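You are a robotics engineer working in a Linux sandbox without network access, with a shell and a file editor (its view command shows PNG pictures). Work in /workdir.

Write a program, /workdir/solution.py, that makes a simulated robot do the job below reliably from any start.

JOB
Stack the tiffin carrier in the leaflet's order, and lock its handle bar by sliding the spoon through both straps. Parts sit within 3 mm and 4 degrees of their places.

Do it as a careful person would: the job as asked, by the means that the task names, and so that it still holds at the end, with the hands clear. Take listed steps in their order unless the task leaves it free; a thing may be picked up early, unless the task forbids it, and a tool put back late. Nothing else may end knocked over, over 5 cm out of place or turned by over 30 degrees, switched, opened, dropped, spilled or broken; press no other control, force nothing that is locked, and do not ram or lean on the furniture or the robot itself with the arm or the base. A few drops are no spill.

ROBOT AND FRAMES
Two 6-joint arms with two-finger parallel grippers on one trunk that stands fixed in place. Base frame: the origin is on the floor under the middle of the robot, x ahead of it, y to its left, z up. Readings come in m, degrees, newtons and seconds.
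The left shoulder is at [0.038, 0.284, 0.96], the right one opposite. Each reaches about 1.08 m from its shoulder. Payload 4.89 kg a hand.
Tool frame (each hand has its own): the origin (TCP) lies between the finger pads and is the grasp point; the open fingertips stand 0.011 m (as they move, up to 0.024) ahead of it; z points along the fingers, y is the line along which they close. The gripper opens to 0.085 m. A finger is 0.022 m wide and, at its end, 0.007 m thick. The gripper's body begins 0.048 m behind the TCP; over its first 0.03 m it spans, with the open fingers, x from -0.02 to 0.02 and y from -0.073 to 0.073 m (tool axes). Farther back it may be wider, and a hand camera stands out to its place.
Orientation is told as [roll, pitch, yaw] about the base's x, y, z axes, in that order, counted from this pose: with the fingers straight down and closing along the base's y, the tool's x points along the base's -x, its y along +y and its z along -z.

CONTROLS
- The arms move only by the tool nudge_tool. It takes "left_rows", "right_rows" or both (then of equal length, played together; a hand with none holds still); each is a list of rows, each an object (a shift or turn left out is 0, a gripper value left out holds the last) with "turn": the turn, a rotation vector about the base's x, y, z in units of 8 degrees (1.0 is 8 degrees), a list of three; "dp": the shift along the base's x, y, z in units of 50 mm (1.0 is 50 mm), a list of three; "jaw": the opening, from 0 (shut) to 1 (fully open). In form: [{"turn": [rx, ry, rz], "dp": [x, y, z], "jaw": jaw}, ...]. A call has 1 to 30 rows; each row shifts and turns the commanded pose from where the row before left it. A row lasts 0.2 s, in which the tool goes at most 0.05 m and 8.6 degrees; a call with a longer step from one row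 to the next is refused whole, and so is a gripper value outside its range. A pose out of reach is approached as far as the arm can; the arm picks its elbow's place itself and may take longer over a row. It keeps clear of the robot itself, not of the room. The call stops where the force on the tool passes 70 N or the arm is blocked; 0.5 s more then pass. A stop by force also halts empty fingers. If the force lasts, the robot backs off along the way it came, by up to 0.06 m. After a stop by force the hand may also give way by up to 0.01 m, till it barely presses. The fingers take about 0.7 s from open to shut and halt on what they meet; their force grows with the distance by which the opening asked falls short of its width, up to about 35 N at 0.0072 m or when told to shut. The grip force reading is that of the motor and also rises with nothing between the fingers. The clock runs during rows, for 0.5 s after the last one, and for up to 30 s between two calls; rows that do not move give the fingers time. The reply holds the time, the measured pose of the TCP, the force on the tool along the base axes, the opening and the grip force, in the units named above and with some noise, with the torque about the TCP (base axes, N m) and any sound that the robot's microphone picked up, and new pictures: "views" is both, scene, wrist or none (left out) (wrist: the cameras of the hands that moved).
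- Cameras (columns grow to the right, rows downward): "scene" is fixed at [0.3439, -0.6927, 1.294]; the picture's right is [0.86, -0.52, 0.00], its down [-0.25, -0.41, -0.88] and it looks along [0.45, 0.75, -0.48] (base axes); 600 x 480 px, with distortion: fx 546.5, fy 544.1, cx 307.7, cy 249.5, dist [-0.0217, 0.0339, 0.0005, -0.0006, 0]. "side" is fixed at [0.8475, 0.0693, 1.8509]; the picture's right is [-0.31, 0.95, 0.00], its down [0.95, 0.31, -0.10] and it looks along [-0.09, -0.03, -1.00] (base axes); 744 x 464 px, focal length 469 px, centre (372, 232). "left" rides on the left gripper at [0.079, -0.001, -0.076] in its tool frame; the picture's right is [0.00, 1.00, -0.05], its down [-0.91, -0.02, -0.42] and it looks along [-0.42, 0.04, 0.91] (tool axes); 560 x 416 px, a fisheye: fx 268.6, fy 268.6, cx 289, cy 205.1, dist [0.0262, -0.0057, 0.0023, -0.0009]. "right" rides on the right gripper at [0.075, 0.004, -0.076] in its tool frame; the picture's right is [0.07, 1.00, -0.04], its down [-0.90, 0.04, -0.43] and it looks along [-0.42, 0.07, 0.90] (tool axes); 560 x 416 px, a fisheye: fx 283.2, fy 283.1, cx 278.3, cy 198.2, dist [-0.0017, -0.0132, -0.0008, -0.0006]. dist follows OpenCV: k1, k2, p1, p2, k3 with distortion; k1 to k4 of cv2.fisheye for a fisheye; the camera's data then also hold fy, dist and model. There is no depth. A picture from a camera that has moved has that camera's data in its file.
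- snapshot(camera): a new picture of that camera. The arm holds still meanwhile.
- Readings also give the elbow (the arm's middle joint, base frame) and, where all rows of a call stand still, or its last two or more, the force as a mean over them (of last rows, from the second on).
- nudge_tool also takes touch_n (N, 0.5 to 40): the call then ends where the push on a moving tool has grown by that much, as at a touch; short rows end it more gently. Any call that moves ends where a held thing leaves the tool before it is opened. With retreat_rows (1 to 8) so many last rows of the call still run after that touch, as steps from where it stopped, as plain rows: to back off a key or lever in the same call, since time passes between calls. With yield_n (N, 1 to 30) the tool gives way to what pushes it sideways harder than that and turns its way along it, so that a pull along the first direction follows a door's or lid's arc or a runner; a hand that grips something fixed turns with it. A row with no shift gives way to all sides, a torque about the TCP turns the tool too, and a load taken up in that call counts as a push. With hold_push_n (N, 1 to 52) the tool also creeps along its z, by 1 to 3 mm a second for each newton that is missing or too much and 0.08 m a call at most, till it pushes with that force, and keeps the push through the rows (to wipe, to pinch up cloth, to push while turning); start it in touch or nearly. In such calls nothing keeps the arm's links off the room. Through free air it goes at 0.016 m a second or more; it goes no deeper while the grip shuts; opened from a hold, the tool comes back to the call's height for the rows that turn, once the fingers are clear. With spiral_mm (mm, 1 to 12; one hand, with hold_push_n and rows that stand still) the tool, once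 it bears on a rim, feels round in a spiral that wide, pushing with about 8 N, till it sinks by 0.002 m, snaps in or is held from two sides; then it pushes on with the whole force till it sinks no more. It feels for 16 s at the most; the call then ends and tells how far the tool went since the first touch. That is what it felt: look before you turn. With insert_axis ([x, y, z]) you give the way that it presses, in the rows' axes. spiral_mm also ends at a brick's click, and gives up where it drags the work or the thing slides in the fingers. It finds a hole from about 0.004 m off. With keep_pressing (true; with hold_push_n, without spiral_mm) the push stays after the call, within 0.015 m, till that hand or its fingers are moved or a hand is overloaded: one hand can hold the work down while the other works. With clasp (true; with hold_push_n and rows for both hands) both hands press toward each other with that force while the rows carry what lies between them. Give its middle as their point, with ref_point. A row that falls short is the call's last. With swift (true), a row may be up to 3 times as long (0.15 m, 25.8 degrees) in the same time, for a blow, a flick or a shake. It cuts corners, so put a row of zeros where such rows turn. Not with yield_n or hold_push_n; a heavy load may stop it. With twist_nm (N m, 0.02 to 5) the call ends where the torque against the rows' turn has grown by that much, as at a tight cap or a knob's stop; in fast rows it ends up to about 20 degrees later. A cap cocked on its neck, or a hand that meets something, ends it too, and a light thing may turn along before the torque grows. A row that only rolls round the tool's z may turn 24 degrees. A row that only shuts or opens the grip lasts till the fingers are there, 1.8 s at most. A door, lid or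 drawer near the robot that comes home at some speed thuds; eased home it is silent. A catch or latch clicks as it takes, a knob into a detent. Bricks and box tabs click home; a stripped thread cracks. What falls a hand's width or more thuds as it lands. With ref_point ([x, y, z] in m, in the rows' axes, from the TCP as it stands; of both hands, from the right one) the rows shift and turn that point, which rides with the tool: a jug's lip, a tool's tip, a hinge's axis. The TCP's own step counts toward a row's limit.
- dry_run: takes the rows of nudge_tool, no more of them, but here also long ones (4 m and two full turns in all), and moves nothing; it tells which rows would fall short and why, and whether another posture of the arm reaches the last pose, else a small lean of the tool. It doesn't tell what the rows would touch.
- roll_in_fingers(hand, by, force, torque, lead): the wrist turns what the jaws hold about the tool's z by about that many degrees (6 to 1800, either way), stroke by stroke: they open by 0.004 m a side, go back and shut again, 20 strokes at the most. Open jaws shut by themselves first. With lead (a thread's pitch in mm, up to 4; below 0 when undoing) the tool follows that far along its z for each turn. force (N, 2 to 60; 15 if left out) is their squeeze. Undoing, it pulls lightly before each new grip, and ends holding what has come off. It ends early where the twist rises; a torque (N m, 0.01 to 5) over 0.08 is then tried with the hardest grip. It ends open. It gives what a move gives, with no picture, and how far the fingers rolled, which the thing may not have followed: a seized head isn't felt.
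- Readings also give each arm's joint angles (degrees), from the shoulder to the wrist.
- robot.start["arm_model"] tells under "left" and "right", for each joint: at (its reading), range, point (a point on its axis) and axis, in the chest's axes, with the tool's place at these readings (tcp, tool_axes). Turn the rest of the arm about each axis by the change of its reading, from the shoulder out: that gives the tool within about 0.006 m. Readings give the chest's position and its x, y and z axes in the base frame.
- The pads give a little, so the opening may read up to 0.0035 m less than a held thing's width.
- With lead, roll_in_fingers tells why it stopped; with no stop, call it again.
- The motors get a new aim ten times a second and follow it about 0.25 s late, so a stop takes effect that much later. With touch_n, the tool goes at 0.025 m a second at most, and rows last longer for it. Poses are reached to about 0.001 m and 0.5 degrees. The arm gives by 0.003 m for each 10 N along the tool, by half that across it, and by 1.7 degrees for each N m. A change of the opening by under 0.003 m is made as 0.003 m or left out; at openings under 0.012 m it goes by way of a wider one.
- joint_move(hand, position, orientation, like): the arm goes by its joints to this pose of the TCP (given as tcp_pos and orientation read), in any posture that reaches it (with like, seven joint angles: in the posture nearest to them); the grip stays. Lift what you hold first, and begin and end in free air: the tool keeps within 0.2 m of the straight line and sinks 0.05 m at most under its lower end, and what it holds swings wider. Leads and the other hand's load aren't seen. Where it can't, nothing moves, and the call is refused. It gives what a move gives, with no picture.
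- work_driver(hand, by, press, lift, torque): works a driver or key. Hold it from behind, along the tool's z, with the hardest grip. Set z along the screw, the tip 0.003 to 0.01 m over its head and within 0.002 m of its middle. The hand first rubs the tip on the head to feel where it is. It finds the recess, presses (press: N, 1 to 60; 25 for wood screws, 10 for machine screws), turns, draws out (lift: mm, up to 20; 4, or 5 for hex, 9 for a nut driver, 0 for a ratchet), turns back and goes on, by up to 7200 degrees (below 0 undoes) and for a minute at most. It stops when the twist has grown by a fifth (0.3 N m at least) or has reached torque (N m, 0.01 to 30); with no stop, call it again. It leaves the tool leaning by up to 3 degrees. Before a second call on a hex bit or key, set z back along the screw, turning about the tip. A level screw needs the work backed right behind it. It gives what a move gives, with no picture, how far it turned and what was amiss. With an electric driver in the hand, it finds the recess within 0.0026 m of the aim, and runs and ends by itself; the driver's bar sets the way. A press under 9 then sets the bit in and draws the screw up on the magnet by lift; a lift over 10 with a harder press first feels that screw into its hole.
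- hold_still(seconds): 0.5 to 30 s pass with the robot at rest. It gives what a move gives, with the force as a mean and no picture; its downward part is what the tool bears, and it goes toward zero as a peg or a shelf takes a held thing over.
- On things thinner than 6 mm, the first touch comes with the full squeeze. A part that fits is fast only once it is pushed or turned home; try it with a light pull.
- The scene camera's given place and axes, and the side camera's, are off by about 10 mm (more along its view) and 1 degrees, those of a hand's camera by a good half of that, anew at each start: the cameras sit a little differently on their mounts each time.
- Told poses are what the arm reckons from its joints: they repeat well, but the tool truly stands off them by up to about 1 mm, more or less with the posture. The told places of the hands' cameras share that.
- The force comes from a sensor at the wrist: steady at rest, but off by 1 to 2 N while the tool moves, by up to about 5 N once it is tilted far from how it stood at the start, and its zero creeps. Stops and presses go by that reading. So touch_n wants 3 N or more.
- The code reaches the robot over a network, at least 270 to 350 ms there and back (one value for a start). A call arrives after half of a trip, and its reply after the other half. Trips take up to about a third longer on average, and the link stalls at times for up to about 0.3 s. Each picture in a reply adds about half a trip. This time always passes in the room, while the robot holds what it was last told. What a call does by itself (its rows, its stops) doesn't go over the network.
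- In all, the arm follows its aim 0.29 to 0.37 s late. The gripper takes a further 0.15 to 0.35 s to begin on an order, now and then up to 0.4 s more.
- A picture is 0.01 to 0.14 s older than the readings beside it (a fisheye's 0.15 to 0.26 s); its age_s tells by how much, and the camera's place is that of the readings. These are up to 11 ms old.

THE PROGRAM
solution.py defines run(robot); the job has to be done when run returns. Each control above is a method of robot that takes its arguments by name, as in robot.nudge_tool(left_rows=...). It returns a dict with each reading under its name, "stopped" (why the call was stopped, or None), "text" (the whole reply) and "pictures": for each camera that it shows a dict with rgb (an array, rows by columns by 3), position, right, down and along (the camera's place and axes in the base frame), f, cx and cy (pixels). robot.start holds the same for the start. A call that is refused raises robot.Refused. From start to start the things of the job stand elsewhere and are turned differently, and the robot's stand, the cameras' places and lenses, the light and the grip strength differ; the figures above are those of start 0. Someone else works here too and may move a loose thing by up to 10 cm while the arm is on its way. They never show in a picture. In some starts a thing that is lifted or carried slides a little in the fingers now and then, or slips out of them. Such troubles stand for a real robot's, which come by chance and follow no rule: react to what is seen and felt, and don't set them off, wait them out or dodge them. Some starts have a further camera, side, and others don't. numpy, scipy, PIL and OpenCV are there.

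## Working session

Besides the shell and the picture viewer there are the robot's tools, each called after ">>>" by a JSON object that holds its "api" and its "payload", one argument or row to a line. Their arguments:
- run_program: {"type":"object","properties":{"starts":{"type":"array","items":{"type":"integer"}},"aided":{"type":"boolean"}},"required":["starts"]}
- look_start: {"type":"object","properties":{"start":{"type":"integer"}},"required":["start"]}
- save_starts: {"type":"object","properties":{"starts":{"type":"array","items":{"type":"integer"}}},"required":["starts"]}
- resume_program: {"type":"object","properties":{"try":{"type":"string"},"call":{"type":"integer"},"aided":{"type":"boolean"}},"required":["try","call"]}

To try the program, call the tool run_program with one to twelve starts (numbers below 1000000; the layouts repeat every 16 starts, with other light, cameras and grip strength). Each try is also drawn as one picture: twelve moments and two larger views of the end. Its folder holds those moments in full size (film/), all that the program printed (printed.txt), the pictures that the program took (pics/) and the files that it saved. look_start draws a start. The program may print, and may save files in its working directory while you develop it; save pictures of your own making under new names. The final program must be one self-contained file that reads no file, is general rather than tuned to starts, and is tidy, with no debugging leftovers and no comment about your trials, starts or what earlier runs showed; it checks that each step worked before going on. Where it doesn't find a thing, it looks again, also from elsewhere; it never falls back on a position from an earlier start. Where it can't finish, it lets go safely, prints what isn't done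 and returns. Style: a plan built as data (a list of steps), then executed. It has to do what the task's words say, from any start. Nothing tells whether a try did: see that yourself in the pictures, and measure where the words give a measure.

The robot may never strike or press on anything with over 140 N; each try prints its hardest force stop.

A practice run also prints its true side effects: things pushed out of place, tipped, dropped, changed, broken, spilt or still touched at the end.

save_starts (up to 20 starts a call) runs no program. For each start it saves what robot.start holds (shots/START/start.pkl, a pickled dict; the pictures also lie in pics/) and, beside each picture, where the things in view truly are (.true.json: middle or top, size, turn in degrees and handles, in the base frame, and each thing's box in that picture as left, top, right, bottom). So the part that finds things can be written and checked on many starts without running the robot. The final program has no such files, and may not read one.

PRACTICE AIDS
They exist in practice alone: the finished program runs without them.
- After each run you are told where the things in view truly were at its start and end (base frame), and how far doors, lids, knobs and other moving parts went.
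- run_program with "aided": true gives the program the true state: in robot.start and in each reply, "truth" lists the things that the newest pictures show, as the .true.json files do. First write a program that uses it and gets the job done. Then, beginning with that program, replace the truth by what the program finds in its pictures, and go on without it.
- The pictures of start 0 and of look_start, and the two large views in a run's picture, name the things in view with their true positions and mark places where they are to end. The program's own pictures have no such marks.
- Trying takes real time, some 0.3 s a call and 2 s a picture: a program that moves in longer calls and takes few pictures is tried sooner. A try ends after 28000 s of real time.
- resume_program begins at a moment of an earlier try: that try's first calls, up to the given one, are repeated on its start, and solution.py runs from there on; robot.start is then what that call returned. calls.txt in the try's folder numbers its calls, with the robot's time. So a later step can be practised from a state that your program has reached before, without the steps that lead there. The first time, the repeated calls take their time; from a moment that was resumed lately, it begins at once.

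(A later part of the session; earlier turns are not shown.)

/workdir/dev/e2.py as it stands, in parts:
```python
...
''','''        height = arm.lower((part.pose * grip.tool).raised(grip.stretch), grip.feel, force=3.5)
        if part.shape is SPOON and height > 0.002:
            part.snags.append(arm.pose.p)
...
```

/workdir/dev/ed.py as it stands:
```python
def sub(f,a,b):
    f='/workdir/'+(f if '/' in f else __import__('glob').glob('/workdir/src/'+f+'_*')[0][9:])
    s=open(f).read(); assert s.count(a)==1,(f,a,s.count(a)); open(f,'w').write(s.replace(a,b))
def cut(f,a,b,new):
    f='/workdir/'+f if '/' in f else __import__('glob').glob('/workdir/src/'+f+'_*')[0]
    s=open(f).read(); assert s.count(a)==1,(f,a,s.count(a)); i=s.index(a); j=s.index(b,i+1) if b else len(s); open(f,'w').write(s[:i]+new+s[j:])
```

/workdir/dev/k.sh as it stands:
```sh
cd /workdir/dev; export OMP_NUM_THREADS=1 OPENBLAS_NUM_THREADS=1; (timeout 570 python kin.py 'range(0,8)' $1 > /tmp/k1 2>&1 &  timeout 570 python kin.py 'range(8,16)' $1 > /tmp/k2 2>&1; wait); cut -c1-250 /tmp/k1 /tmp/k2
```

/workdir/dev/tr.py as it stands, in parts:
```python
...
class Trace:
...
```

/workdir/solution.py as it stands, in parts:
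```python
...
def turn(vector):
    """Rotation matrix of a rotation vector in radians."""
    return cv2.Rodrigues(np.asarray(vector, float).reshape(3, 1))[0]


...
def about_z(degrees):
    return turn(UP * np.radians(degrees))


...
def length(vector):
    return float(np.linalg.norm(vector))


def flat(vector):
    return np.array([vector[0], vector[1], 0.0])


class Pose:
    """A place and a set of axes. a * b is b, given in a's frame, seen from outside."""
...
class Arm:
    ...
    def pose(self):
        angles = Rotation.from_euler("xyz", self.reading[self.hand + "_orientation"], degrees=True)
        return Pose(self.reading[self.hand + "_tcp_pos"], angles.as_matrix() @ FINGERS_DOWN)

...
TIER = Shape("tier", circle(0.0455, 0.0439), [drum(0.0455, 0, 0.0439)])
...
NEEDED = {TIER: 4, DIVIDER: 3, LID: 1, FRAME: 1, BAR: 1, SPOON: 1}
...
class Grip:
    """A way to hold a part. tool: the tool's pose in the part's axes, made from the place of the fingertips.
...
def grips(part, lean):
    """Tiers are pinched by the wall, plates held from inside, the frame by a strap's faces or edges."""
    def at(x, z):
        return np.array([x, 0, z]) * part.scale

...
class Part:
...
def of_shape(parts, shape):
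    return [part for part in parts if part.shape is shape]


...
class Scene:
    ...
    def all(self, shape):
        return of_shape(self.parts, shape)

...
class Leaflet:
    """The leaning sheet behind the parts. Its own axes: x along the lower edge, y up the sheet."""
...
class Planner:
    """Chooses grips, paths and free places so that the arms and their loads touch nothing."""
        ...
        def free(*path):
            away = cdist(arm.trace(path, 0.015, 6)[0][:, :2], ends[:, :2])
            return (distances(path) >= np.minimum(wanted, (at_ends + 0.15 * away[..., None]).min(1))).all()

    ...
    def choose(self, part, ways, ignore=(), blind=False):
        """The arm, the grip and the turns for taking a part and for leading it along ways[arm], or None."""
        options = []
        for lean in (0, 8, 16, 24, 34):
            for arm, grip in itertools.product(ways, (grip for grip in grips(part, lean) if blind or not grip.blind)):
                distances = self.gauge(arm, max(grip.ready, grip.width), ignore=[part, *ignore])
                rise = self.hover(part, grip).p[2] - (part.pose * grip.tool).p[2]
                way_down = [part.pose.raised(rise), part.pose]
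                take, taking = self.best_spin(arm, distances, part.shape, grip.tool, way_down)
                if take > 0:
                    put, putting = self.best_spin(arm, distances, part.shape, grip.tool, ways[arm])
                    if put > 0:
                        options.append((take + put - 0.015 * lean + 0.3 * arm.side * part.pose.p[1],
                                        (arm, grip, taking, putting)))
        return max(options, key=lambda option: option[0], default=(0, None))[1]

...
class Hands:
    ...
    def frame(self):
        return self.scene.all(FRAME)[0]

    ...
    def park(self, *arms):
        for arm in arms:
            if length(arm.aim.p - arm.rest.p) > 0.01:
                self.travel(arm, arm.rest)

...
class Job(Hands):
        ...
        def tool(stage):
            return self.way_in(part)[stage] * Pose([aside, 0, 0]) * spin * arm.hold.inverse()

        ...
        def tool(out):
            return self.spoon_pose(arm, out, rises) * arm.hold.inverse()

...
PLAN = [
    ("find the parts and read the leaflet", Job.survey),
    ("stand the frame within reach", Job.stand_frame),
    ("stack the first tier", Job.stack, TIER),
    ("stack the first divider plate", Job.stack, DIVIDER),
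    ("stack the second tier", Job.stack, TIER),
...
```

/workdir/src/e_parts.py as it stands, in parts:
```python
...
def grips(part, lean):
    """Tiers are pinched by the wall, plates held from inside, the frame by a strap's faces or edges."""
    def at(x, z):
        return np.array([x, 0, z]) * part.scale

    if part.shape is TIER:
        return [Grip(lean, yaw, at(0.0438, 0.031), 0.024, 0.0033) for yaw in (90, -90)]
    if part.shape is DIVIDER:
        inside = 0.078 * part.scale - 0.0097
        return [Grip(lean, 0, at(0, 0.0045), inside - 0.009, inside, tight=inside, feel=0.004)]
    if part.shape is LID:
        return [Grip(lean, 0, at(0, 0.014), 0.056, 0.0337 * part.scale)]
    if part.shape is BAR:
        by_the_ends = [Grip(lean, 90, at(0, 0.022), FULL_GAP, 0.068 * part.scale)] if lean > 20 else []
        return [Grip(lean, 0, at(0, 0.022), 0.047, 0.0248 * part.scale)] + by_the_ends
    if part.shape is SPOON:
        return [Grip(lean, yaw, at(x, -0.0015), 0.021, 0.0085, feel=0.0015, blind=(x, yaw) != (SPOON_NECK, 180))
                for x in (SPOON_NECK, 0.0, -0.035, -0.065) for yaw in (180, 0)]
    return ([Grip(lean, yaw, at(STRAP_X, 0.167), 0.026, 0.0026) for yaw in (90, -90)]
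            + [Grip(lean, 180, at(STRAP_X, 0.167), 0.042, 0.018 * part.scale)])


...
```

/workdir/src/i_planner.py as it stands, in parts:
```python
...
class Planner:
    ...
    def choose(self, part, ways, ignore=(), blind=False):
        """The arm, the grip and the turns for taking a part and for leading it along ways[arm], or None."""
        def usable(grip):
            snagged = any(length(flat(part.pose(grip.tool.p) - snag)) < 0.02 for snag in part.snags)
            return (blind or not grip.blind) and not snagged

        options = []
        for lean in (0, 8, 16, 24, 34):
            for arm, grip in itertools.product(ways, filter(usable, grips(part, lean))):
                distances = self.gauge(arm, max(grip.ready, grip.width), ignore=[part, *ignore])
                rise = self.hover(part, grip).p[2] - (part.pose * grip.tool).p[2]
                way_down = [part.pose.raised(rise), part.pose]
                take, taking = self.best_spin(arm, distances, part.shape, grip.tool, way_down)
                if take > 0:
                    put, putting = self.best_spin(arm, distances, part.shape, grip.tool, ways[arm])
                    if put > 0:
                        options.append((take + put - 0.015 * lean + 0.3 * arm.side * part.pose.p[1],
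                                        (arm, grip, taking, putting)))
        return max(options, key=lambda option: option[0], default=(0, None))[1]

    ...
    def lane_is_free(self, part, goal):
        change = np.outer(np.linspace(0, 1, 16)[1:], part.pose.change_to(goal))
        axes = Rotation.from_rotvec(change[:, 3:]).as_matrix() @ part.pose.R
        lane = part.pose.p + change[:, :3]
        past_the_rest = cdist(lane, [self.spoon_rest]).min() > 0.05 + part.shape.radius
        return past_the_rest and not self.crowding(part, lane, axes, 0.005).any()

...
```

```bash
cd /workdir/dev; cat > e3.py <<'E'
from ed import *
sub('i','''        def usable(grip):
            snagged = any(length(flat(part.pose(grip.tool.p) - snag)) < 0.02 for snag in part.snags)
            return (blind or not grip.blind) and not snagged

''','')
sub('i','filter(usable, grips(part, lean))','(grip for grip in grips(part, lean) if blind or not grip.blind)')
sub('i','> 0.05 + part.shape.radius','> 0.065 + part.shape.radius')
sub('e','''        return [Grip(lean, yaw, at(x, -0.0015)''','''        free = [x for x in (SPOON_NECK, -0.06, -0.01)
                if all(length(flat(part.pose(at(x, 0)) - snag)) > 0.02 for snag in part.snags)]
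        return [Grip(lean, yaw, at(x, -0.0015)''')
sub('e','for x in (SPOON_NECK, 0.0, -0.035, -0.065) for yaw','for x in free[:1] for yaw')
sub('j','height > 0.002:','height > 0.0025:')
E
python e3.py; cd ..; (cat src/*.py dev/trace.py; echo "FORCE_FLIP = 1") > solution.py; python -c "import solution"; awk 'length>120' src/*.py; cd dev; FLIP=1 sh k.sh | grep -v -e Warn -e "^  " | cut -c1-220
```

```text
0 [0.75 0.07] fL tL^ dL^ tR^ dL^ tR^ dL^ tL^ lR8^ hL^ sR^ MEET [0.68 0.08 0.28] [ 0.42  0.91 -0.  ][ 0.9 -0.4  0. ]^ sL^ | 206 calls 473 s cpu 37
1 [0.76 0.05] tL fL tR^ dR^ tL^ dL^ tL^ dL^ tR^ lR^ hL^ sR^ MEET [ 0.68 -0.16  0.28] [-0.42  0.91 -0.  ][-0.9 -0.4 -0. ]^ sR^ | 212 calls 471 s cpu 45
2 [0.74 0.09] fLe tR^ dL^ tL^ dR^ tL^ dL^ tR^ lR^ hL^ sR^ MEET [0.64 0.24 0.28] [ 0.42  0.91 -0.  ][-0. -0. -1.]^ sL^ | 208 calls 474 s cpu 36
3 [0.717 0.094] tL^ dL^ tR^ dR^ tL^ dL^ tL^ lR8^ hL24^ sR^ MEET [0.64 0.24 0.28] [ 0.42  0.91 -0.  ][-0. -0. -1.]^ sL^ | 195 calls 451 s cpu 39
4 [0.72 0.11] fL^ tR^ dL^ tL^ dL^ tL^ dR8^ tL^ lR^ hL^ sR^ MEET [0.64 0.24 0.28] [ 0.42  0.91 -0.  ][-0. -0. -1.]^ sL^ | 206 calls 475 s cpu 39
5 [ 0.78 -0.04] fL8e tR^ dR^ tR^ dL^ tL^ dL^ tL^ lR^ hL^ sR^ MEET [ 0.68 -0.24  0.28] [-0.42  0.91 -0.  ][-0.9 -0.4 -0. ]^ sR^ | 205 calls 468 s cpu 36
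6 [ 0.72 -0.1 ] fLe^ tR^ dR8 dR^ tL^ dL^ tR^ dL^ tL^ lR^ hL^ sR^ MEET [0.64 0.16 0.28] [ 0.42  0.91 -0.  ][-0. -0. -1.]^ sL^ | 221 calls 505 s cpu 39
7 [ 0.724 -0.031] tL^ dL^ tL^ dR^ tR^ dL^ tR^ lR^ hL^ sR^ MEET [ 0.64 -0.24  0.28] [-0.42  0.91 -0.  ][-0.9 -0.4 -0. ]^ sR^ | 195 calls 459 s cpu 37
8 [0.75 0.07] tL fL tR^ dR^ tL^ dL^ tR^ dL^ tL^ lR16^ hL^ sR^ MEET [ 0.68 -0.16  0.28] [-0.42  0.91 -0.  ][-0.9 -0.4 -0. ]^ sR^ | 217 calls 496 s cpu 48
9 [0.79 0.01] fL tL^ dR^ tL^ dL^ tL^ dL^ tR^ lR^ hL^ sR^ MEET [ 0.68 -0.08  0.28] [-0.42  0.91 -0.  ][-0.9 -0.4 -0. ]^ sR^ | 203 calls 461 s cpu 41
10 [0.79 0.01] fL16 tR^ dR^ tL^ dL^ tL^ dL^ tR^ lR^ hL^ sR^ MEET [0.68 0.24 0.28] [ 0.42  0.91 -0.  ][ 0.9 -0.4  0. ]^ sL^ | 206 calls 474 s cpu 37
11 [0.8 0. ] fRe tR^ dL^ tL^ dR^ tL^ dL8^ tR^ lR^ hL^ sR^ MEET [ 0.68 -0.08  0.28] [-0.42  0.91 -0.  ][-0.9 -0.4 -0. ]^ sR^ | 207 calls 481 s cpu 41
12 [ 0.74 -0.09] fR tL^ dR^ tR^ dL^ tR^ dL^ tL^ lR^ hL^ sR^ MEET [ 0.64 -0.16  0.28] [-0.42  0.91 -0.  ][-0.9 -0.4 -0. ]^ sL^ | 206 calls 467 s cpu 40
13 [0.78 0.03] fLe tL^ dL^ tR^ dR16 dR^ tL^ dL^ tR^ sR^ lR^ hL^ sR^ MEET [0.68 0.24 0.28] [ 0.42  0.91 -0.  ][ 0.9 -0.4  0. ]^ sL^ | 229 calls 516 s cpu 39
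14 [0.76 0.05] fL tR^ dR8 dR^ tL^ dL^ tL^ dL^ tR^ lR^ hL^ sR^ MEET [0.68 0.08 0.28] [ 0.42  0.91 -0.  ][ 0.9 -0.4  0. ]^ sL^ | 217 calls 485 s cpu 42
15 [0.8 0. ] fRe tR^ dL8 dL^ tR^ dL^ tR^ dR^ tL^ lR^ hL^ sR^ MEET [ 0.68 -0.16  0.28] [-0.42  0.91 -0.  ][-0.9 -0.4 -0. ]^ sR^ | 219 calls 491 s cpu 37
```

```bash
cd /workdir; ls -t dev | head -30; grep -n "55[0-9]\.\|56[0-9]\." runs/028_start243/calls.txt; sed -n 1,66p src/h_leaflet.py
```

```text
e3.py
e2.py
t45.py
m1.png
kin.py
trace.py
ed.py
e1.py
t44.py
t43.py
t42.py
t41.py
p_side.py
load.py
t40.py
t39.py
t38.py
t37.py
t36.py
t35.py
t34.py
t30.py
reg.py
t33.py
t32.py
t31.py
t29.py
t28.py
t23.py
t27.py
241:241 552.4 s nudge_tool
242:242 554.1 s nudge_tool
243:243 555.6 s nudge_tool
244:244 557.6 s nudge_tool
245:245 559.9 s nudge_tool
246:246 561.6 s nudge_tool
247:247 563.6 s nudge_tool
248:248 566.7 s nudge_tool
249:249 568.8 s nudge_tool
250:250 569.1 s snapshot


# ---------------------------------------------------------------- the leaflet

class Leaflet:
    """The leaning sheet behind the parts. Its own axes: x along the lower edge, y up the sheet."""

    HALF_WIDTH, HEIGHT, SLOPE = 0.2105, 0.302, 60.4
    FOOD_IN_PANELS = ((-0.081, 0.2135), (0.080, 0.223), (-0.162, 0.144), (0.0, 0.1505))

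    def __init__(self, views, table):
        chart = Chart((1.05, 0.0), (0.25, 0.6), cell=0.003)
        z = table + 0.004
        edge = polygon([(-self.HALF_WIDTH, 0), (self.HALF_WIDTH, 0)], 0)
        beyond = joined([polygon([(x + 0.04, 0), (x, 0)], 0) for x in (-self.HALF_WIDTH - 0.04, self.HALF_WIDTH)])
        tries = list(itertools.product(np.arange(-130, -50, 1.5), np.arange(0.9, 1.11, 0.03)))
        found = chart.peaks(chart.edges(views, z), [(edge + beyond).placed(Pose(R=about_z(yaw)), scale)
                                                    for yaw, scale in tries], 0.4, apart=0.15)
        fits = [self.fitted(views, Pose(place + UP * z, about_z(tries[k][0])), tries[k][1])
                for _, place, k in found[:3]]
        support, self.pose, self.scale = max(fits, key=lambda fit: fit[0], default=(0, None, None))
        if support < 0.5:
            raise Trouble("the leaflet is not in view")

    def fitted(self, views, stand, scale):
        """Finds the sheet's side edges, then fits its whole border."""
        def sheet(x):
            return stand * Pose([x[0], x[1], 0], about_z(x[2]) @ turn([np.radians(self.SLOPE + x[3]), 0, 0]))

        def paper_ends(x, side):
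            strip = np.linspace([x, 0.01, 0], [x, 0.1, 0], 20) + side * np.array([[[-0.002, 0, 0]], [[0.002, 0, 0]]])
            pixels = [(view, view.project(sheet(np.zeros(4))(strip))) for view in views]
            return sum(-np.diff(sample(view.log, uv)[..., 2], axis=0)[0] @ view.shows(uv).all(0) for view, uv in pixels)

        left, right = (max(side * self.HALF_WIDTH * scale + np.arange(-0.05, 0.05, 0.002),
                           key=lambda x: paper_ends(x, side)) for side in (-1, 1))
        stand, scale = stand * Pose([(left + right) / 2, 0, 0]), (right - left) / 2 / self.HALF_WIDTH
        border = rectangle(self.HALF_WIDTH, self.HEIGHT / 2, 0)[::3].placed(Pose([0, self.HEIGHT / 2, 0])).unsided()
        fit = Fit(lambda x: [(view, border.placed(sheet(x), scale + x[4]), None, 0) for view in views],
                  [0.002, 0.003, 1.0, 2.0, 0.01], reach=5)
        return fit.support, sheet(fit.x), scale + fit.x[4]

    def solid(self):
        return Solid(self.pose * Pose([0, self.HEIGHT / 2 * self.scale, -0.03]),
                     [self.HALF_WIDTH * self.scale, self.HEIGHT / 2 * self.scale, 0.03])

    def order(self, views, scene):
        """The tiers from the lowest up, by the colour of the food in the panels that add one."""
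        drawn = []
        for x, y in self.FOOD_IN_PANELS:
            food = box_points(np.linspace(-0.006, 0.006, 5), (-0.001, 0.001), [0]) + [x, y, 0]
            points = self.pose(np.array([food, food + [0.027, -0.008, 0]]) * self.scale)
            colours = [np.median(sample(view.log, view.project(points)), axis=1) for view in views
                       if view.shows(view.project(points)).all() and length(view.eye.p - points[0, 0]) < 0.65
                       and not scene.hidden(view.eye.p, points.reshape(-1, 3)).any()]
            if not colours:
                raise Trouble("a panel of the leaflet is not in view")
            drawn.append(np.median([tint(food - paper) for food, paper in colours], axis=0))

        def mismatch(tiers):
            return sum(length(tier.tint - colour) for tier, colour in zip(tiers, drawn))

        best, second = sorted(itertools.permutations(scene.all(TIER)), key=mismatch)[:2]
        if mismatch(second) - mismatch(best) < 0.25:
            raise Trouble("the leaflet's colours are unclear")
        return list(best)
```

```bash
cd /workdir/dev; cat > mkresume.py <<'E'
"mkresume.py run fit firststep [flip]"
from tr import *
run,k,first=sys.argv[1],int(sys.argv[2]),int(sys.argv[3]); T=Trace(run); D=T.D
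lf=[t for p in D['pics'] for t in p[4] or [] if 'leaflet' in t['name']][0]
st=lambda i:[(n,p.tolist(),R.tolist()) for n,p,R in T.fits[i]['state']]
src=''.join(open(f).read() for f in sorted(glob.glob('/workdir/src/*.py')))
shim=f'''
def survey(self):
    S=self.scene; S.table,S.scale={float(D['cal']['table'])},{float(D['cal']['scale'])}
    for c,(p,R,w) in zip(S.cameras,{[(p.tolist(),R.tolist(),w.tolist()) for p,R,w in D['cal']['cams']]}): c.mount,c.swell=Pose(p,np.array(R)),np.array(w)
    sh={{k.name:k for k in NEEDED}}; S.parts=[Part(sh[n],Pose(p,np.array(R)),S.scale) for n,p,R in {st(0)}]
    t={lf}; L=Leaflet.__new__(Leaflet); L.scale=t['size'][0]/.421; L.pose=Pose([*t['centre'][:2],S.table],about_z(t['yaw']))*Pose([0,-t['size'][1]/2,0],turn([np.radians(60.4),0,0]))
    self.planner=Planner(self.arms,S,L)
    for q,(n,p,R) in zip(S.parts,{st(k)}): q.pose=Pose(p,np.array(R))
    self.pile=sorted([q for q in S.parts if length(flat(q.pose.p-self.frame.pose.p))<0.01],key=lambda q:q.pose.p[2])[:{first-1}]
    self.tiers=of_shape(self.pile,TIER)+[q for q in S.all(TIER) if q not in self.pile]
    self.park(*self.arms)
Job.survey=survey; PLAN[:]=[('restore',survey)]+PLAN[{first}:]
'''
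open('/workdir/solution.py','w').write(src+shim+open('trace.py').read()+'FORCE_FLIP = %s\n'%(sys.argv[4:] or [0])[0])
E
python mkresume.py 028_start243 66 11; cd ..; python -c "import solution"
```

```text
(no output)
```

>>> {"api": "resume_program", "payload": {
  "try": "028_start243",
  "call": 248,
  "aided": true
}}

```text
start 243: the program ran to its end; ended at 794 s after 110 calls; force stops 0; side effects: none; picture: runs/029_start243/film.png
truly, at the start (base frame, m): tiffin carrier frame middle [0.717, 0.094, 0.843], turned -90.0 degrees; tomato rice tier middle [0.743, 0.423, 0.767], turned -148.0 degrees; divider plate middle [0.885, 0.267, 0.75], turned 17.0 degrees; lemon rice tier middle [0.733, -0.126, 0.767], turned 172.0 degrees; divider plate middle [0.915, 0.385, 0.75], turned -86.0 degrees; green beans tier middle [0.695, 0.298, 0.767], turned 107.0 degrees; divider plate middle [0.887, -0.101, 0.75], turned -86.0 degrees; curd rice tier middle [0.878, 0.069, 0.767], turned 168.0 degrees; tiffin carrier lid middle [0.971, -0.228, 0.757], turned -99.0 degrees; handle bar middle [1.022, 0.508, 0.762], turned -60.0 degrees; locking spoon middle [0.812, -0.333, 0.767], turned 150.0 degrees; wooden spoon rest middle [0.815, -0.336, 0.756], turned 135.0 degrees
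truly, at the end (base frame, m): tiffin carrier frame middle [0.717, 0.094, 0.843], turned -90.0 degrees; tomato rice tier middle [0.717, 0.094, 0.77], turned 109.0 degrees; divider plate middle [0.717, 0.094, 0.788], turned -13.0 degrees; lemon rice tier middle [0.718, 0.094, 0.807], turned -129.0 degrees; divider plate middle [0.717, 0.094, 0.864], turned -147.0 degrees; green beans tier middle [0.718, 0.094, 0.845], turned 32.0 degrees; divider plate middle [0.718, 0.094, 0.826], turned -56.0 degrees; curd rice tier middle [0.718, 0.094, 0.883], turned 91.0 degrees; tiffin carrier lid middle [0.717, 0.095, 0.911], turned -44.0 degrees; handle bar middle [0.717, 0.094, 0.94], turned -90.0 degrees; locking spoon middle [0.716, 0.08, 0.926], turned -90.0 degrees
Could not slide the spoon through both straps: the fingers missed the spoon.
The tiffin carrier is stacked and locked.
```

```bash
cd /workdir; (cat src/*.py dev/trace.py; echo "FORCE_FLIP = 1") > solution.py
```

```text
(no output)
```

>>> {"api": "run_program", "payload": {
  "starts": [257,270,274,278,279,283,284],
  "aided": true
}}

```text
start 257: the program ran to its end; ended at 1139 s after 467 calls; force stops 0; side effects: none; picture: runs/030_start257/film.png
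truly, at the start (base frame, m): tiffin carrier frame middle [0.821, 0.096, 0.847], turned -94.0 degrees; tomato rice tier middle [0.702, -0.045, 0.77], turned 3.0 degrees; divider plate middle [0.849, 0.237, 0.753], turned -101.0 degrees; lemon rice tier middle [0.664, 0.314, 0.77], turned -165.0 degrees; divider plate middle [0.89, 0.359, 0.753], turned -164.0 degrees; green beans tier middle [0.664, 0.086, 0.77], turned -130.0 degrees; divider plate middle [0.839, -0.051, 0.753], turned -12.0 degrees; curd rice tier middle [0.634, -0.214, 0.77], turned 42.0 degrees; tiffin carrier lid middle [0.837, -0.198, 0.76], turned -91.0 degrees; handle bar middle [0.847, 0.509, 0.765], turned 171.0 degrees; locking spoon middle [0.819, -0.322, 0.772], turned 157.0 degrees; wooden spoon rest middle [0.821, -0.323, 0.759], turned 157.0 degrees
truly, at the end (base frame, m): tiffin carrier frame middle [0.76, 0.051, 0.847], turned -89.0 degrees; tomato rice tier middle [0.761, 0.052, 0.773], turned 62.0 degrees; divider plate middle [0.76, 0.051, 0.829], turned -131.0 degrees; lemon rice tier middle [0.76, 0.051, 0.811], turned 121.0 degrees; divider plate middle [0.76, 0.052, 0.867], turned 137.0 degrees; green beans tier middle [0.76, 0.051, 0.849], turned 172.0 degrees; divider plate middle [0.761, 0.052, 0.792], turned 21.0 degrees; curd rice tier middle [0.761, 0.053, 0.886], turned 90.0 degrees; tiffin carrier lid middle [0.761, 0.052, 0.914], turned -29.0 degrees; handle bar middle [0.761, 0.052, 0.943], turned 91.0 degrees; locking spoon middle [0.762, 0.037, 0.93], turned -88.0 degrees
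Could not stack the second divider plate: the fingers do not find the divider plate at its height.
Could not slide the spoon through both straps: the spoon was upside down and had to be turned over first.
Could not slide the spoon through both straps: the spoon was upside down and had to be turned over first.
The tiffin carrier is stacked and locked.

start 270: the program ran to its end; ended at 1019 s after 433 calls; force stops 0; side effects: none; picture: runs/030_start270/film.png
truly, at the start (base frame, m): tiffin carrier frame middle [0.736, 0.054, 0.834], turned -2.0 degrees; tomato rice tier middle [0.702, -0.281, 0.758], turned -12.0 degrees; divider plate middle [0.901, 0.194, 0.742], turned -139.0 degrees; lemon rice tier middle [0.668, 0.209, 0.758], turned -85.0 degrees; divider plate middle [0.902, 0.305, 0.742], turned -12.0 degrees; green beans tier middle [0.641, 0.326, 0.758], turned -153.0 degrees; divider plate middle [0.881, 0.004, 0.742], turned 161.0 degrees; curd rice tier middle [0.693, -0.148, 0.758], turned 101.0 degrees; tiffin carrier lid middle [0.847, -0.254, 0.748], turned -100.0 degrees; handle bar middle [0.659, 0.428, 0.754], turned 12.0 degrees; locking spoon middle [0.785, -0.397, 0.759], turned -143.0 degrees; wooden spoon rest middle [0.787, -0.396, 0.747], turned -143.0 degrees
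truly, at the end (base frame, m): tiffin carrier frame middle [0.761, 0.059, 0.834], turned 90.0 degrees; tomato rice tier middle [0.762, 0.059, 0.761], turned 33.0 degrees; divider plate middle [0.762, 0.059, 0.817], turned -142.0 degrees; lemon rice tier middle [0.761, 0.059, 0.799], turned -118.0 degrees; divider plate middle [0.763, 0.059, 0.855], turned -58.0 degrees; green beans tier middle [0.762, 0.059, 0.836], turned 132.0 degrees; divider plate middle [0.761, 0.059, 0.78], turned 174.0 degrees; curd rice tier middle [0.763, 0.06, 0.874], turned 146.0 degrees; tiffin carrier lid middle [0.762, 0.06, 0.901], turned -40.0 degrees; handle bar middle [0.761, 0.06, 0.93], turned -89.0 degrees; locking spoon middle [0.761, 0.073, 0.917], turned 91.0 degrees
Could not slide the spoon through both straps: the spoon was upside down and had to be turned over first.
Could not slide the spoon through both straps: the spoon was upside down and had to be turned over first.
The tiffin carrier is stacked and locked.

start 274: the program ran to its end; ended at 1073 s after 459 calls; force stops 0; side effects: none; picture: runs/030_start274/film.png
truly, at the start (base frame, m): tiffin carrier frame middle [0.85, 0.128, 0.839], turned 164.0 degrees; tomato rice tier middle [0.706, -0.027, 0.762], turned 14.0 degrees; divider plate middle [0.828, 0.265, 0.745], turned -161.0 degrees; lemon rice tier middle [0.639, 0.339, 0.762], turned -111.0 degrees; divider plate middle [0.815, 0.38, 0.745], turned -70.0 degrees; green beans tier middle [0.649, 0.164, 0.762], turned 25.0 degrees; divider plate middle [0.877, -0.063, 0.745], turned 179.0 degrees; curd rice tier middle [0.671, -0.165, 0.762], turned 90.0 degrees; tiffin carrier lid middle [0.929, -0.164, 0.752],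 turned 161.0 degrees; handle bar middle [0.748, 0.465, 0.757], turned -156.0 degrees; locking spoon middle [0.9, -0.31, 0.762], turned -151.0 degrees
truly, at the end (base frame, m): tiffin carrier frame middle [0.749, 0.082, 0.839], turned 90.0 degrees; tomato rice tier middle [0.749, 0.082, 0.765], turned -34.0 degrees; divider plate middle [0.75, 0.081, 0.821], turned -175.0 degrees; lemon rice tier middle [0.75, 0.082, 0.803], turned 174.0 degrees; divider plate middle [0.749, 0.081, 0.859], turned -132.0 degrees; green beans tier middle [0.75, 0.081, 0.841], turned -35.0 degrees; divider plate middle [0.749, 0.083, 0.784], turned -121.0 degrees; curd rice tier middle [0.75, 0.082, 0.878], turned 134.0 degrees; tiffin carrier lid middle [0.75, 0.083, 0.906], turned -138.0 degrees; handle bar middle [0.75, 0.082, 0.935], turned 90.0 degrees; locking spoon middle [0.749, 0.068, 0.922], turned -90.0 degrees
Could not stack the first tier: the tier is not where it was.
Could not slide the spoon through both straps: the spoon was upside down and had to be turned over first.
Could not slide the spoon through both straps: the spoon was upside down and had to be turned over first.
The tiffin carrier is stacked and locked.

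start 278: the program ran to its end; ended at 2073 s after 849 calls; force stops 0; side effects: none; picture: runs/030_start278/film.png
truly, at the start (base frame, m): tiffin carrier frame middle [0.915, 0.117, 0.842], turned 174.0 degrees; tomato rice tier middle [0.805, -0.029, 0.765], turned -135.0 degrees; divider plate middle [0.721, 0.289, 0.748], turned -86.0 degrees; lemon rice tier middle [0.661, 0.113, 0.765], turned 87.0 degrees; divider plate middle [0.89, 0.346, 0.748], turned -122.0 degrees; green beans tier middle [0.821, -0.428, 0.765], turned 48.0 degrees; divider plate middle [0.927, -0.082, 0.748], turned -107.0 degrees; curd rice tier middle [0.651, 0.469, 0.765], turned -22.0 degrees; tiffin carrier lid middle [0.907, -0.199, 0.755], turned 118.0 degrees; handle bar middle [0.883, 0.463, 0.76], turned -2.0 degrees; locking spoon middle [0.725, -0.246, 0.764], turned -148.0 degrees; wooden spoon rest middle [0.732, -0.243, 0.753], turned -166.0 degrees
truly, at the end (base frame, m): tiffin carrier frame middle [0.71, -0.089, 0.842], turned 91.0 degrees; tomato rice tier middle [0.71, -0.089, 0.768], turned -28.0 degrees; divider plate middle [0.711, -0.089, 0.824], turned -116.0 degrees; lemon rice tier middle [0.711, -0.089, 0.806], turned 28.0 degrees; divider plate middle [0.713, -0.088, 0.862], turned -178.0 degrees; green beans tier middle [0.712, -0.088, 0.844], turned 141.0 degrees; divider plate middle [0.711, -0.088, 0.787], turned 178.0 degrees; curd rice tier middle [0.714, -0.087, 0.881], turned -89.0 degrees; tiffin carrier lid middle [0.716, -0.092, 0.915], turned 177.0 degrees; handle bar middle [0.681, 0.041, 0.76], turned -89.0 degrees; locking spoon middle [0.725, -0.246, 0.764], turned -148.0 degrees; wooden spoon rest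 middle [0.732, -0.243, 0.753], turned -166.0 degrees
Could not put on the lid: the lid slipped out of the fingers.
Could not put on the lid: the lid slipped out of the fingers.
Could not put the handle bar over the straps: the handle bar does not go into its seat.
Could not put the handle bar over the straps: the handle bar does not go into its seat.
Could not put the handle bar over the straps: the handle bar slipped out of the fingers.
Could not put the handle bar over the straps: the handle bar does not go into its seat.
Could not put the handle bar over the straps: the handle bar does not go into its seat.
Could not put the handle bar over the straps: the handle bar does not go into its seat.
Not done: put the handle bar over the straps; slide the spoon through both straps; push the spoon home.

start 279: the program ran to its end; ended at 875 s after 360 calls; force stops 0; side effects: tiffin spoon is still touched; picture: runs/030_start279/film.png
truly, at the start (base frame, m): tiffin carrier frame middle [0.724, -0.031, 0.846], turned 99.0 degrees; tomato rice tier middle [0.728, 0.123, 0.767], turned -17.0 degrees; divider plate middle [0.858, 0.046, 0.75], turned 97.0 degrees; lemon rice tier middle [0.691, 0.31, 0.767], turned -108.0 degrees; divider plate middle [0.899, 0.224, 0.75], turned 42.0 degrees; green beans tier middle [0.667, -0.276, 0.767], turned 103.0 degrees; divider plate middle [0.89, -0.076, 0.75], turned -37.0 degrees; curd rice tier middle [0.758, -0.18, 0.767], turned 0.0 degrees; tiffin carrier lid middle [0.925, -0.204, 0.757], turned 11.0 degrees; handle bar middle [0.769, 0.439, 0.762], turned -80.0 degrees; locking spoon middle [0.73, -0.396, 0.766], turned -162.0 degrees
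truly, at the end (base frame, m): tiffin carrier frame middle [0.725, -0.031, 0.846], turned 99.0 degrees; tomato rice tier middle [0.726, -0.032, 0.77], turned -24.0 degrees; divider plate middle [0.726, -0.032, 0.789], turned 91.0 degrees; lemon rice tier middle [0.727, -0.031, 0.809], turned -174.0 degrees; divider plate middle [0.726, -0.031, 0.867], turned 7.0 degrees; green beans tier middle [0.726, -0.031, 0.847], turned -172.0 degrees; divider plate middle [0.726, -0.031, 0.828], turned 2.0 degrees; curd rice tier middle [0.726, -0.03, 0.886], turned 83.0 degrees; tiffin carrier lid middle [0.726, -0.03, 0.914], turned 82.0 degrees; handle bar middle [0.726, -0.031, 0.944], turned -81.0 degrees; locking spoon middle [0.474, 0.362, 1.052], turned -180.0 degrees; wooden spoon rest middle [0.732, -0.396, 0.755], turned -162.0 degrees
Could not stack the first tier: the tier slipped out of the fingers.
Could not stack the second tier: the tier slipped out of the fingers.
Could not slide the spoon through both straps: the left arm stopped short.
Could not look everything over again: the left arm stopped short.
Could not look everything over again: the left arm stopped short.
Could not look everything over again: the left arm stopped short.
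Could not look everything over again: the left arm stopped short.
Could not look everything over again: the left arm stopped short.
Could not empty the hands: the left arm stopped short.
Could not take the hands clear: the left arm stopped short.
Not done: slide the spoon through both straps; push the spoon home; take the hands clear.

start 283: the program ran to its end; ended at 1102 s after 457 calls; force stops 0; side effects: none; picture: runs/030_start283/film.png
truly, at the start (base frame, m): tiffin carrier frame middle [0.853, -0.057, 0.834], turned -23.0 degrees; tomato rice tier middle [0.76, -0.293, 0.757], turned 73.0 degrees; divider plate middle [0.83, 0.213, 0.74], turned 170.0 degrees; lemon rice tier middle [0.684, 0.274, 0.757], turned -47.0 degrees; divider plate middle [0.969, 0.258, 0.74], turned 118.0 degrees; green beans tier middle [0.679, 0.126, 0.757], turned -163.0 degrees; divider plate middle [0.911, -0.219, 0.74], turned 81.0 degrees; curd rice tier middle [0.693, -0.055, 0.757], turned -87.0 degrees; tiffin carrier lid middle [0.9, -0.35, 0.747], turned -84.0 degrees; handle bar middle [0.826, 0.368, 0.752], turned 104.0 degrees; locking spoon middle [0.861, -0.445, 0.756], turned 174.0 degrees; wooden spoon rest middle [0.863, -0.445, 0.745], turned 174.0 degrees
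truly, at the end (base frame, m): tiffin carrier frame middle [0.799, 0.0, 0.834], turned 90.0 degrees; tomato rice tier middle [0.799, 0.0, 0.76], turned 146.0 degrees; divider plate middle [0.799, 0.0, 0.778], turned 140.0 degrees; lemon rice tier middle [0.799, -0.001, 0.798], turned -123.0 degrees; divider plate middle [0.799, 0.0, 0.855], turned 73.0 degrees; green beans tier middle [0.799, 0.0, 0.836], turned 136.0 degrees; divider plate middle [0.799, 0.001, 0.816], turned 111.0 degrees; curd rice tier middle [0.799, 0.0, 0.874], turned -43.0 degrees; tiffin carrier lid middle [0.799, 0.0, 0.901], turned -8.0 degrees; handle bar middle [0.8, -0.001, 0.931], turned 90.0 degrees; locking spoon middle [0.8, -0.015, 0.918], turned -90.0 degrees
Could not put the handle bar over the straps: the handle bar is not where it was.
Could not slide the spoon through both straps: the spoon was upside down and had to be turned over first.
Could not slide the spoon through both straps: the spoon was upside down and had to be turned over first.
The tiffin carrier is stacked and locked.

start 284: the program ran to its end; ended at 1156 s after 490 calls; force stops 0; side effects: none; picture: runs/030_start284/film.png
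truly, at the start (base frame, m): tiffin carrier frame middle [0.849, -0.073, 0.835], turned -70.0 degrees; tomato rice tier middle [0.736, 0.04, 0.757], turned -19.0 degrees; divider plate middle [0.882, 0.063, 0.74], turned 53.0 degrees; lemon rice tier middle [0.703, -0.218, 0.757], turned 177.0 degrees; divider plate middle [0.919, 0.242, 0.74], turned -50.0 degrees; green beans tier middle [0.765, -0.383, 0.757], turned -13.0 degrees; divider plate middle [0.843, -0.206, 0.74], turned -115.0 degrees; curd rice tier middle [0.765, 0.216, 0.757], turned 67.0 degrees; tiffin carrier lid middle [0.917, -0.376, 0.747], turned -77.0 degrees; handle bar middle [0.737, 0.368, 0.752], turned 134.0 degrees; locking spoon middle [0.796, -0.516, 0.758], turned -158.0 degrees; wooden spoon rest middle [0.802, -0.514, 0.746], turned -175.0 degrees
truly, at the end (base frame, m): tiffin carrier frame middle [0.743, -0.096, 0.835], turned -90.0 degrees; tomato rice tier middle [0.744, -0.096, 0.76], turned -17.0 degrees; divider plate middle [0.744, -0.096, 0.817], turned 37.0 degrees; lemon rice tier middle [0.744, -0.097, 0.798], turned -168.0 degrees; divider plate middle [0.744, -0.096, 0.856], turned -96.0 degrees; green beans tier middle [0.745, -0.095, 0.837], turned 76.0 degrees; divider plate middle [0.745, -0.097, 0.779], turned -85.0 degrees; curd rice tier middle [0.745, -0.096, 0.875], turned 4.0 degrees; tiffin carrier lid middle [0.745, -0.096, 0.903], turned -3.0 degrees; handle bar middle [0.743, -0.097, 0.933], turned 90.0 degrees; locking spoon middle [0.729, 0.121, 0.737], turned -140.0 degrees
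Could not slide the spoon through both straps: the spoon was upside down and had to be turned over first.
Could not slide the spoon through both straps: the spoon does not lie in the straps.
Could not slide the spoon through both straps: the spoon was upside down and had to be turned over first.
Could not look everything over again: the frame is not to be found.
Could not look everything over again: the frame is not to be found.
Could not look everything over again: the frame is not to be found.
Not done: slide the spoon through both straps; push the spoon home.
```

```bash
cd /workdir; sed -n '/stack lid/,/TROUBLE stack the handle/p' runs/030_start278/log.txt | cut -c1-160| head -70; echo; sed -n '/upside/,$p' runs/030_start279/log.txt | head -14| cut -c1-260; echo; sed -n '/upside/,$p' runs/030_start284/log.txt | grep -v -e watch -e settle| cut -c1-150; grep -B3 -m1 "do not find" runs/030_start257/log.txt
```

```text
  544 stack lid
  544 take lid right lean0 
  553   fit54 locate lid [56] sup 0.91 moved [0.1 0.4 0.0] [0.0 0.0 0.0] err [1.1 -0.1 -0.4] yaw 0.0 tilt 0.0/0
  560   lower False [0.3 -0.3 0.5] F [0.6, -0.3, 0.4]
  564   open_to 34.0 [0.6, 0.5, 0.3]
  566   STOP right stopped in row 6 (right hand): the held thing left the tool; the commanded pose is now the measured one [] [0.4, 0.0, -0.1]
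  566   TROUBLE stack the lid slipped out of the fingers
  566 recover
  566 let_go right
  570 overview 
  636   fit55 follow_pile frame [69] sup 0.72 moved [1.1 0.1 0.0] [0.0 0.0 -0.1] err [1.5 -0.4 0.2] yaw 0.1 tilt 0.0/0
  636 stack lid
  636 take lid right lean0 
  647   fit56 locate lid [70] sup 0.99 moved [0.6 1.1 0.0] [0.0 0.0 0.0] err [1.1 -0.4 0.6] yaw 0.0 tilt 0.0/0
  653   lower False [-0.6 0.0 0.3] F [0.3, 0.1, 0.8]
  656   open_to 34.0 [0.6, 0.0, 0.2]
  659   fit57 check_hold lid [71] sup 0.98 moved [0.4 -0.2 -0.6] [-0.3 0.0 0.0] err [1.0 -0.5 0.7] yaw 0.0 tilt 0.1/0
  667   STOP right stopped in row 26 (right hand): the held thing left the tool; the commanded pose is now the measured one [] [0.9, -0.2, 0.4]
  667   TROUBLE stack the lid slipped out of the fingers
  667 recover
  667 let_go right
  672 overview 
  737   fit58 follow_pile frame [84] sup 0.71 moved [0.5 -0.1 0.0] [0.0 0.0 1.0] err [2.0 -0.5 0.2] yaw 1.1 tilt 0.0/0
  737 stack lid
  750   fit59 follow_pile frame [85] sup 0.73 moved [-0.5 -0.2 0.0] [0.0 0.0 -0.8] err [1.5 -0.6 0.2] yaw 0.3 tilt 0.0/0
  750   fit60 is_seated lid [85] sup 0.48 moved [1.9 1.6 0.3] [-1.1 1.0 0.0] err [-2.4 4.2 -6.0] yaw 0.0 tilt 1.5/22
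  750   is_seated True [1.9 1.6 0.3]
  750 stack handle bar
  750 take handle bar left lean0 
  757   fit61 locate bar [86] sup 0.94 moved [0.6 -1.5 0.0] [0.0 0.0 0.4] err [0.1 -1.0 0.9] yaw -0.6 tilt 0.0/0
  763   lower False [-0.3 0.4 -0.7] F [-0.1, 0.2, -1.2]
  766   open_to 24.8 [0.2, 0.6, -0.5]
  769   fit62 check_hold bar [87] sup 0.87 moved [0.2 -0.3 -0.8] [-0.2 -0.0 0.0] err [-0.1 -1.1 0.0] yaw -0.5 tilt 0.4/0
  779   fit63 check_hold bar [88] sup 0.75 moved [0.1 -0.1 -0.2] [0.4 -0.1 0.0] err [-0.0 -1.4 0.0] yaw 0.4 tilt 0.5/1
  779   fit64 follow_pile frame [88] sup 0.78 moved [-1.6 -0.5 0.0] [0.0 0.0 -0.0] err [-0.1 -1.1 0.2] yaw 0.2 tilt 0.0/0
  791   settle [-0.4 0.2 -0.2]
  797   lower True [-0.0 0.3 10.4] F [0.2, -0.3, 0.5]
  802   fit65 check_hold bar [89] sup 0.75 moved [0.3 -0.1 -0.2] [-0.0 -0.3 -0.0] err [-0.5 -1.6 -0.7] yaw 0.5 tilt 0.0/0
  802   fit66 follow_pile frame [89] sup 0.79 moved [-0.0 -0.0 0.0] [0.0 0.0 -0.1] err [-0.1 -1.1 0.2] yaw 0.1 tilt 0.0/0
  817   settle [0.0 -0.2 0.6]
  824   lower True [0.2 0.0 10.4] F [0.5, -0.9, 0.5]
  829   fit67 check_hold bar [90] sup 0.77 moved [0.1 -0.1 0.3] [0.0 -0.1 -0.0] err [-0.2 -1.4 -0.7] yaw -0.0 tilt 0.2/0
  829   fit68 follow_pile frame [90] sup 0.80 moved [0.3 0.1 0.0] [0.0 0.0 -0.2] err [0.2 -1.1 0.2] yaw -0.1 tilt 0.0/0
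  848   lower True [0.1 -0.3 10.8] F [-0.4, -0.8, -0.1]
  853   fit69 check_hold bar [91] sup 0.76 moved [-0.1 0.2 -0.4] [-0.1 0.1 0.0] err [-0.2 -1.4 -1.0] yaw -0.1 tilt 0.2/0
  853   fit70 follow_pile frame [91] sup 0.77 moved [-0.3 0.4 0.0] [0.0 0.0 0.3] err [-0.2 -0.7 0.2] yaw 0.2 tilt 0.0/0
  865   settle [0.0 -0.6 -0.3]
  872   lower True [-0.4 -0.3 10.5] F [0.0, -0.2, -0.5]
  877   fit71 check_hold bar [92] sup 0.77 moved [0.2 -0.3 0.1] [0.0 -0.2 -0.0] err [-0.5 -1.7 -0.5] yaw 0.1 tilt 0.6/0
  877   fit72 follow_pile frame [92] sup 0.79 moved [0.1 -0.2 0.0] [0.0 0.0 -0.4] err [-0.0 -0.9 0.2] yaw -0.2 tilt 0.0/0
  894   lower True [0.3 0.7 19.2] F [-0.1, 0.3, -0.7]
  899   fit73 check_hold bar [93] sup 0.78 moved [-0.3 0.4 -0.2] [0.1 0.3 0.0] err [-0.8 -1.5 -1.2] yaw -0.2 tilt 0.5/0
  899   fit74 follow_pile frame [93] sup 0.75 moved [-0.3 0.4 0.0] [0.0 0.0 0.5] err [-0.4 -0.4 0.2] yaw 0.3 tilt 0.0/0
  905   settle [-0.0 -0.5 0.1]
  914   settle [0.5 0.6 -0.4]
  921   lower True [-0.4 -0.3 10.3] F [0.5, 0.5, -0.8]
  926   TROUBLE stack the handle bar does not go into its seat

  772   upside False [0.59 0.88] 93 err [0.1 1.6 -1.1] yaw -0.1 tilt 0.3/1
  772 turn_over right
  777   meeting [640.0 -240.0 1024.4][-0.4 0.9 -0.0][-0.9 -0.4 -0.0]
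  810   open_to 8.9 [-0.6, -1.9, 2.3]
  832   TROUBLE turn_over the left arm stopped short
  832   TROUBLE thread_spoon the left arm stopped short
  832 recover
  835   TROUBLE recover the left arm stopped short
  835 recover
  843   TROUBLE recover the left arm stopped short
  843 recover
  846   TROUBLE recover the left arm stopped short
  846 recover
  854   TROUBLE recover the left arm stopped short

  650   upside False [0.61 0.86] 71 err [0.2 2.7 -1.2] yaw -0.2 tilt 0.1/0
  650 turn_over right
  655   meeting [640.0 -160.0 1015.3][-0.4 0.9 -0.0][-0.9 -0.4 -0.0]
  688   open_to 8.8 [-7.9, -2.4, 3.7]
  712   lower True [-0.8 -0.2 2.8] F [-0.3, 0.1, 1.7]
  712 let_go left
  716   TROUBLE thread_spoon the spoon was upside down and had to be turned over first
  716 recover
  716 overview 
  779   fit75 follow_pile frame [84] sup 0.65 moved [-0.4 0.4 0.0] [0.0 0.0 -0.2] err [0.8 1.4 1.1] yaw -2.3 tilt 0.0/0
  779 thread_spoon
  799   fit76 follow_pile frame [85] sup 0.66 moved [0.8 -0.1 0.0] [0.0 0.0 -0.0] err [1.6 1.3 1.1] yaw -2.3 tilt 0.0/0
  799   fit77 measure_spoon spoon [85] sup 0.19 moved [-0.6 4.6 0.0] [0.0 0.0 0.1] err [26.2 -97.1 180.5] yaw -50.1 tilt 0.0/180
  799   TROUBLE thread_spoon the spoon does not lie in the straps
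  799 recover
  799 overview 
  862   fit78 follow_pile frame [98] sup 0.66 moved [-0.6 0.1 0.0] [0.0 0.0 -0.4] err [1.0 1.4 1.1] yaw -2.6 tilt 0.0/0
  862 thread_spoon
  875   fit79 follow_pile frame [99] sup 0.69 moved [0.8 -0.0 0.0] [0.0 0.0 0.6] err [1.8 1.3 1.1] yaw -2.1 tilt 0.0/0
  875 take spoon left lean0 
  878   fit80 locate spoon [100] sup 0.73 moved [0.8 0.2 -0.5] [0.0 0.0 0.3] err [-0.2 0.2 -1.2] yaw 0.3 tilt 0.0/180
  885   lower False [0.3 -0.0 -1.1] F [0.2, 0.3, 1.2]
  888   open_to 8.8 [0.0, 0.3, 0.8]
  894   fit81 check_length spoon [101] sup 0.78 moved [0.1 -0.8 -2.2] [0.0 0.0 0.0] err [1.1 0.0 -4.4] yaw -0.1 tilt 0.2/180
  901   upside True [0.78 0.53 0.59 0.55] 103 err [1.0 0.0 -2.2] yaw -0.1 tilt 0.2/180
  901 turn_over left
  906   meeting [680.0 160.0 1015.3][-0.4 -0.9 -0.0][-0.9 0.4 0.0]
  939   open_to 8.8 [-2.7, 2.2, -2.7]
  959   lower True [-0.9 0.5 1.9] F [0.3, 0.2, 1.7]
  959 let_go right
  963   TROUBLE thread_spoon the spoon was upside down and had to be turned over first
  963 recover
  963 overview 
 1027   fit82 follow_pile frame [116] sup 0.36 moved [1.2 -2.1 0.0] [0.0 0.0 1.0] err [1.1 4.3 1.1] yaw -1.1 tilt 0.0/0
 1027   TROUBLE recover the frame is not to be found
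 1027 recover
 1027 overview 
 1089   fit83 follow_pile frame [129] sup 0.35 moved [1.0 -2.2 0.0] [0.0 0.0 1.4] err [0.9 4.1 1.1] yaw -0.6 tilt 0.0/0
 1089   TROUBLE recover the frame is not to be found
 1089 recover
 1089 overview 
 1152   fit84 follow_pile frame [142] sup 0.33 moved [0.6 -1.2 0.0] [0.0 0.0 -0.1] err [0.5 5.1 1.1] yaw -2.2 tilt 0.0/0
 1152   TROUBLE recover the frame is not to be found
 1152 withdraw
 1156 cpu 103
  304 take divider plate left lean0 
  308   fit26 locate plate [36] sup 0.98 moved [-0.3 -0.3 0.0] [0.0 0.0 0.0] err [-0.5 -0.0 0.1] yaw 0.0 tilt 0.0/0
  315   lower False [-0.3 -0.1 -3.6] F [-1.1, -0.5, 1.6]
  315   TROUBLE take the fingers do not find the divider plate at its height
```

```bash
cd /workdir; awk '$2>770 && $2<840' runs/030_start279/calls.txt | tr '\n' ';'; echo; awk '$2>898 && $2<965' runs/030_start284/calls.txt | tr '\n' ';'; echo; for s in tier plate lid bar; do echo $s $(grep -h "is_seated $s" runs/02[1-9]*/log.txt runs/030*/log.txt | awk '{print $7}' | sort -n | head -12 | tr '\n' ' '); done; cat > solution.py <<'E'
def run(robot):
    for k,v in robot.start.items():
        if k not in('pictures','arm_model','truth'): print(k,v if k!='text' else v[:600])
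E
cd dev; python - <<'E'
from tr import *
T=Trace('030_start284')
for i in (66,71,72,103,104):
    w,h,g,p,t=T.D['pics'][i]; print(i,w,h,[(x['name'][-5:],np.round(x['centre'],3).tolist(),x['yaw']) for x in t or [] if x['name'][-3:] in('ame','lid','oon')])
print(T.D['start']['arm_model']['left'])
E
python tr.py 030_start278 '[84,85]' 2 1.0
```

```text
332 771.9 s nudge_tool;333 772.2 s snapshot;334 777.0 s nudge_tool;335 799.0 s nudge_tool;336 801.1 s nudge_tool;337 805.3 s nudge_tool;338 808.7 s nudge_tool;339 810.4 s nudge_tool;340 812.2 s nudge_tool;341 814.6 s nudge_tool;342 818.8 s nudge_tool;343 820.6 s nudge_tool;344 827.3 s nudge_tool;345 832.5 s nudge_tool;346 834.9 s nudge_tool;347 836.8 s nudge_tool;348 838.1 s nudge_tool;
384 898.6 s nudge_tool;385 899.0 s snapshot;386 901.3 s nudge_tool;387 901.6 s snapshot;388 905.6 s nudge_tool;389 928.1 s nudge_tool;390 929.5 s nudge_tool;391 933.6 s nudge_tool;392 936.9 s nudge_tool;393 938.9 s nudge_tool;394 940.4 s nudge_tool;395 942.5 s nudge_tool;396 946.7 s nudge_tool;397 948.4 s nudge_tool;398 954.9 s nudge_tool;399 959.1 s nudge_tool;400 960.6 s nudge_tool;401 963.0 s nudge_tool;
tier 0.18 0.20 0.21 0.21 0.56 0.57 0.59 0.63 0.64 0.65 0.65 0.65
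plate 0.75 0.75 0.76 0.76 0.77 0.78 0.78 0.78 0.79 0.79 0.79 0.79
lid 0.48 0.87 0.92 0.92 0.93 0.93 0.93 0.93 0.93 0.94 0.94 0.94
bar 0.55 0.61 0.62 0.63 0.65 0.66 0.66 0.67 0.67 0.67 0.68 0.68
66 insert left [('frame', [0.741, -0.091, 0.835], -90.0), ('r lid', [0.742, -0.09, 0.903], -3.0), ('spoon', [0.796, -0.516, 0.758], -158.0)]
71 look_from left [('frame', [0.741, -0.091, 0.835], -90.0), ('r lid', [0.742, -0.09, 0.903], -3.0), ('spoon', [0.737, -0.266, 0.922], -92.0)]
72 overview left [('frame', [0.741, -0.091, 0.835], -90.0), ('r lid', [0.742, -0.09, 0.903], -3.0), ('spoon', [0.717, 0.042, 0.738], 138.0)]
103 look_from right [('frame', [0.741, -0.091, 0.835], -90.0), ('r lid', [0.742, -0.09, 0.903], -3.0), ('spoon', [0.748, 0.083, 0.923], 88.0)]
104 overview left [('frame', [0.743, -0.096, 0.835], -90.0), ('r lid', [0.745, -0.096, 0.903], -3.0), ('spoon', [0.729, 0.121, 0.737], -140.0)]
{'at': [13.52, 4.13, 0.0, 91.74, 95.99, 90.02, 13.56], 'range': [[-170.0, 170.0], [-95.0, 112.0], [0.0, 0.0], [2.0, 164.0], [-66.0, 273.0], [-170.0, 170.0], [-175.0, 175.0]], 'point': [[0.06, 0.42, 0.0], [0.0277, 0.2858, 0.0], [0.0277, 0.2858, 0.0], [0.0881, 0.406, 0.4239], [0.4672, 0.3148, 0.3839], [0.4375, 0.1914, 0.3839], [0.535, 0.168, 0.2841]], 'axis': [[0.0, 0.0, -1.0], [0.2339, 0.9723, 0.0], [0.0, 0.0, 0.0], [0.2339, 0.9723, 0.0], [-0.2339, -0.9723, 0.0], [0.9723, -0.2339, 0.0022], [-0.0022, 0.0003, 1.0]], 'slides': [False, False, False, False, False, False, False], 'tcp': [0.5353, 0.1679, 0.142], 'tool_axes': [[-1.0, -0.0007, -0.0022], [-0.0007, 1.0, -0.0003], [0.0022, -0.0003, -1.0]]}
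```

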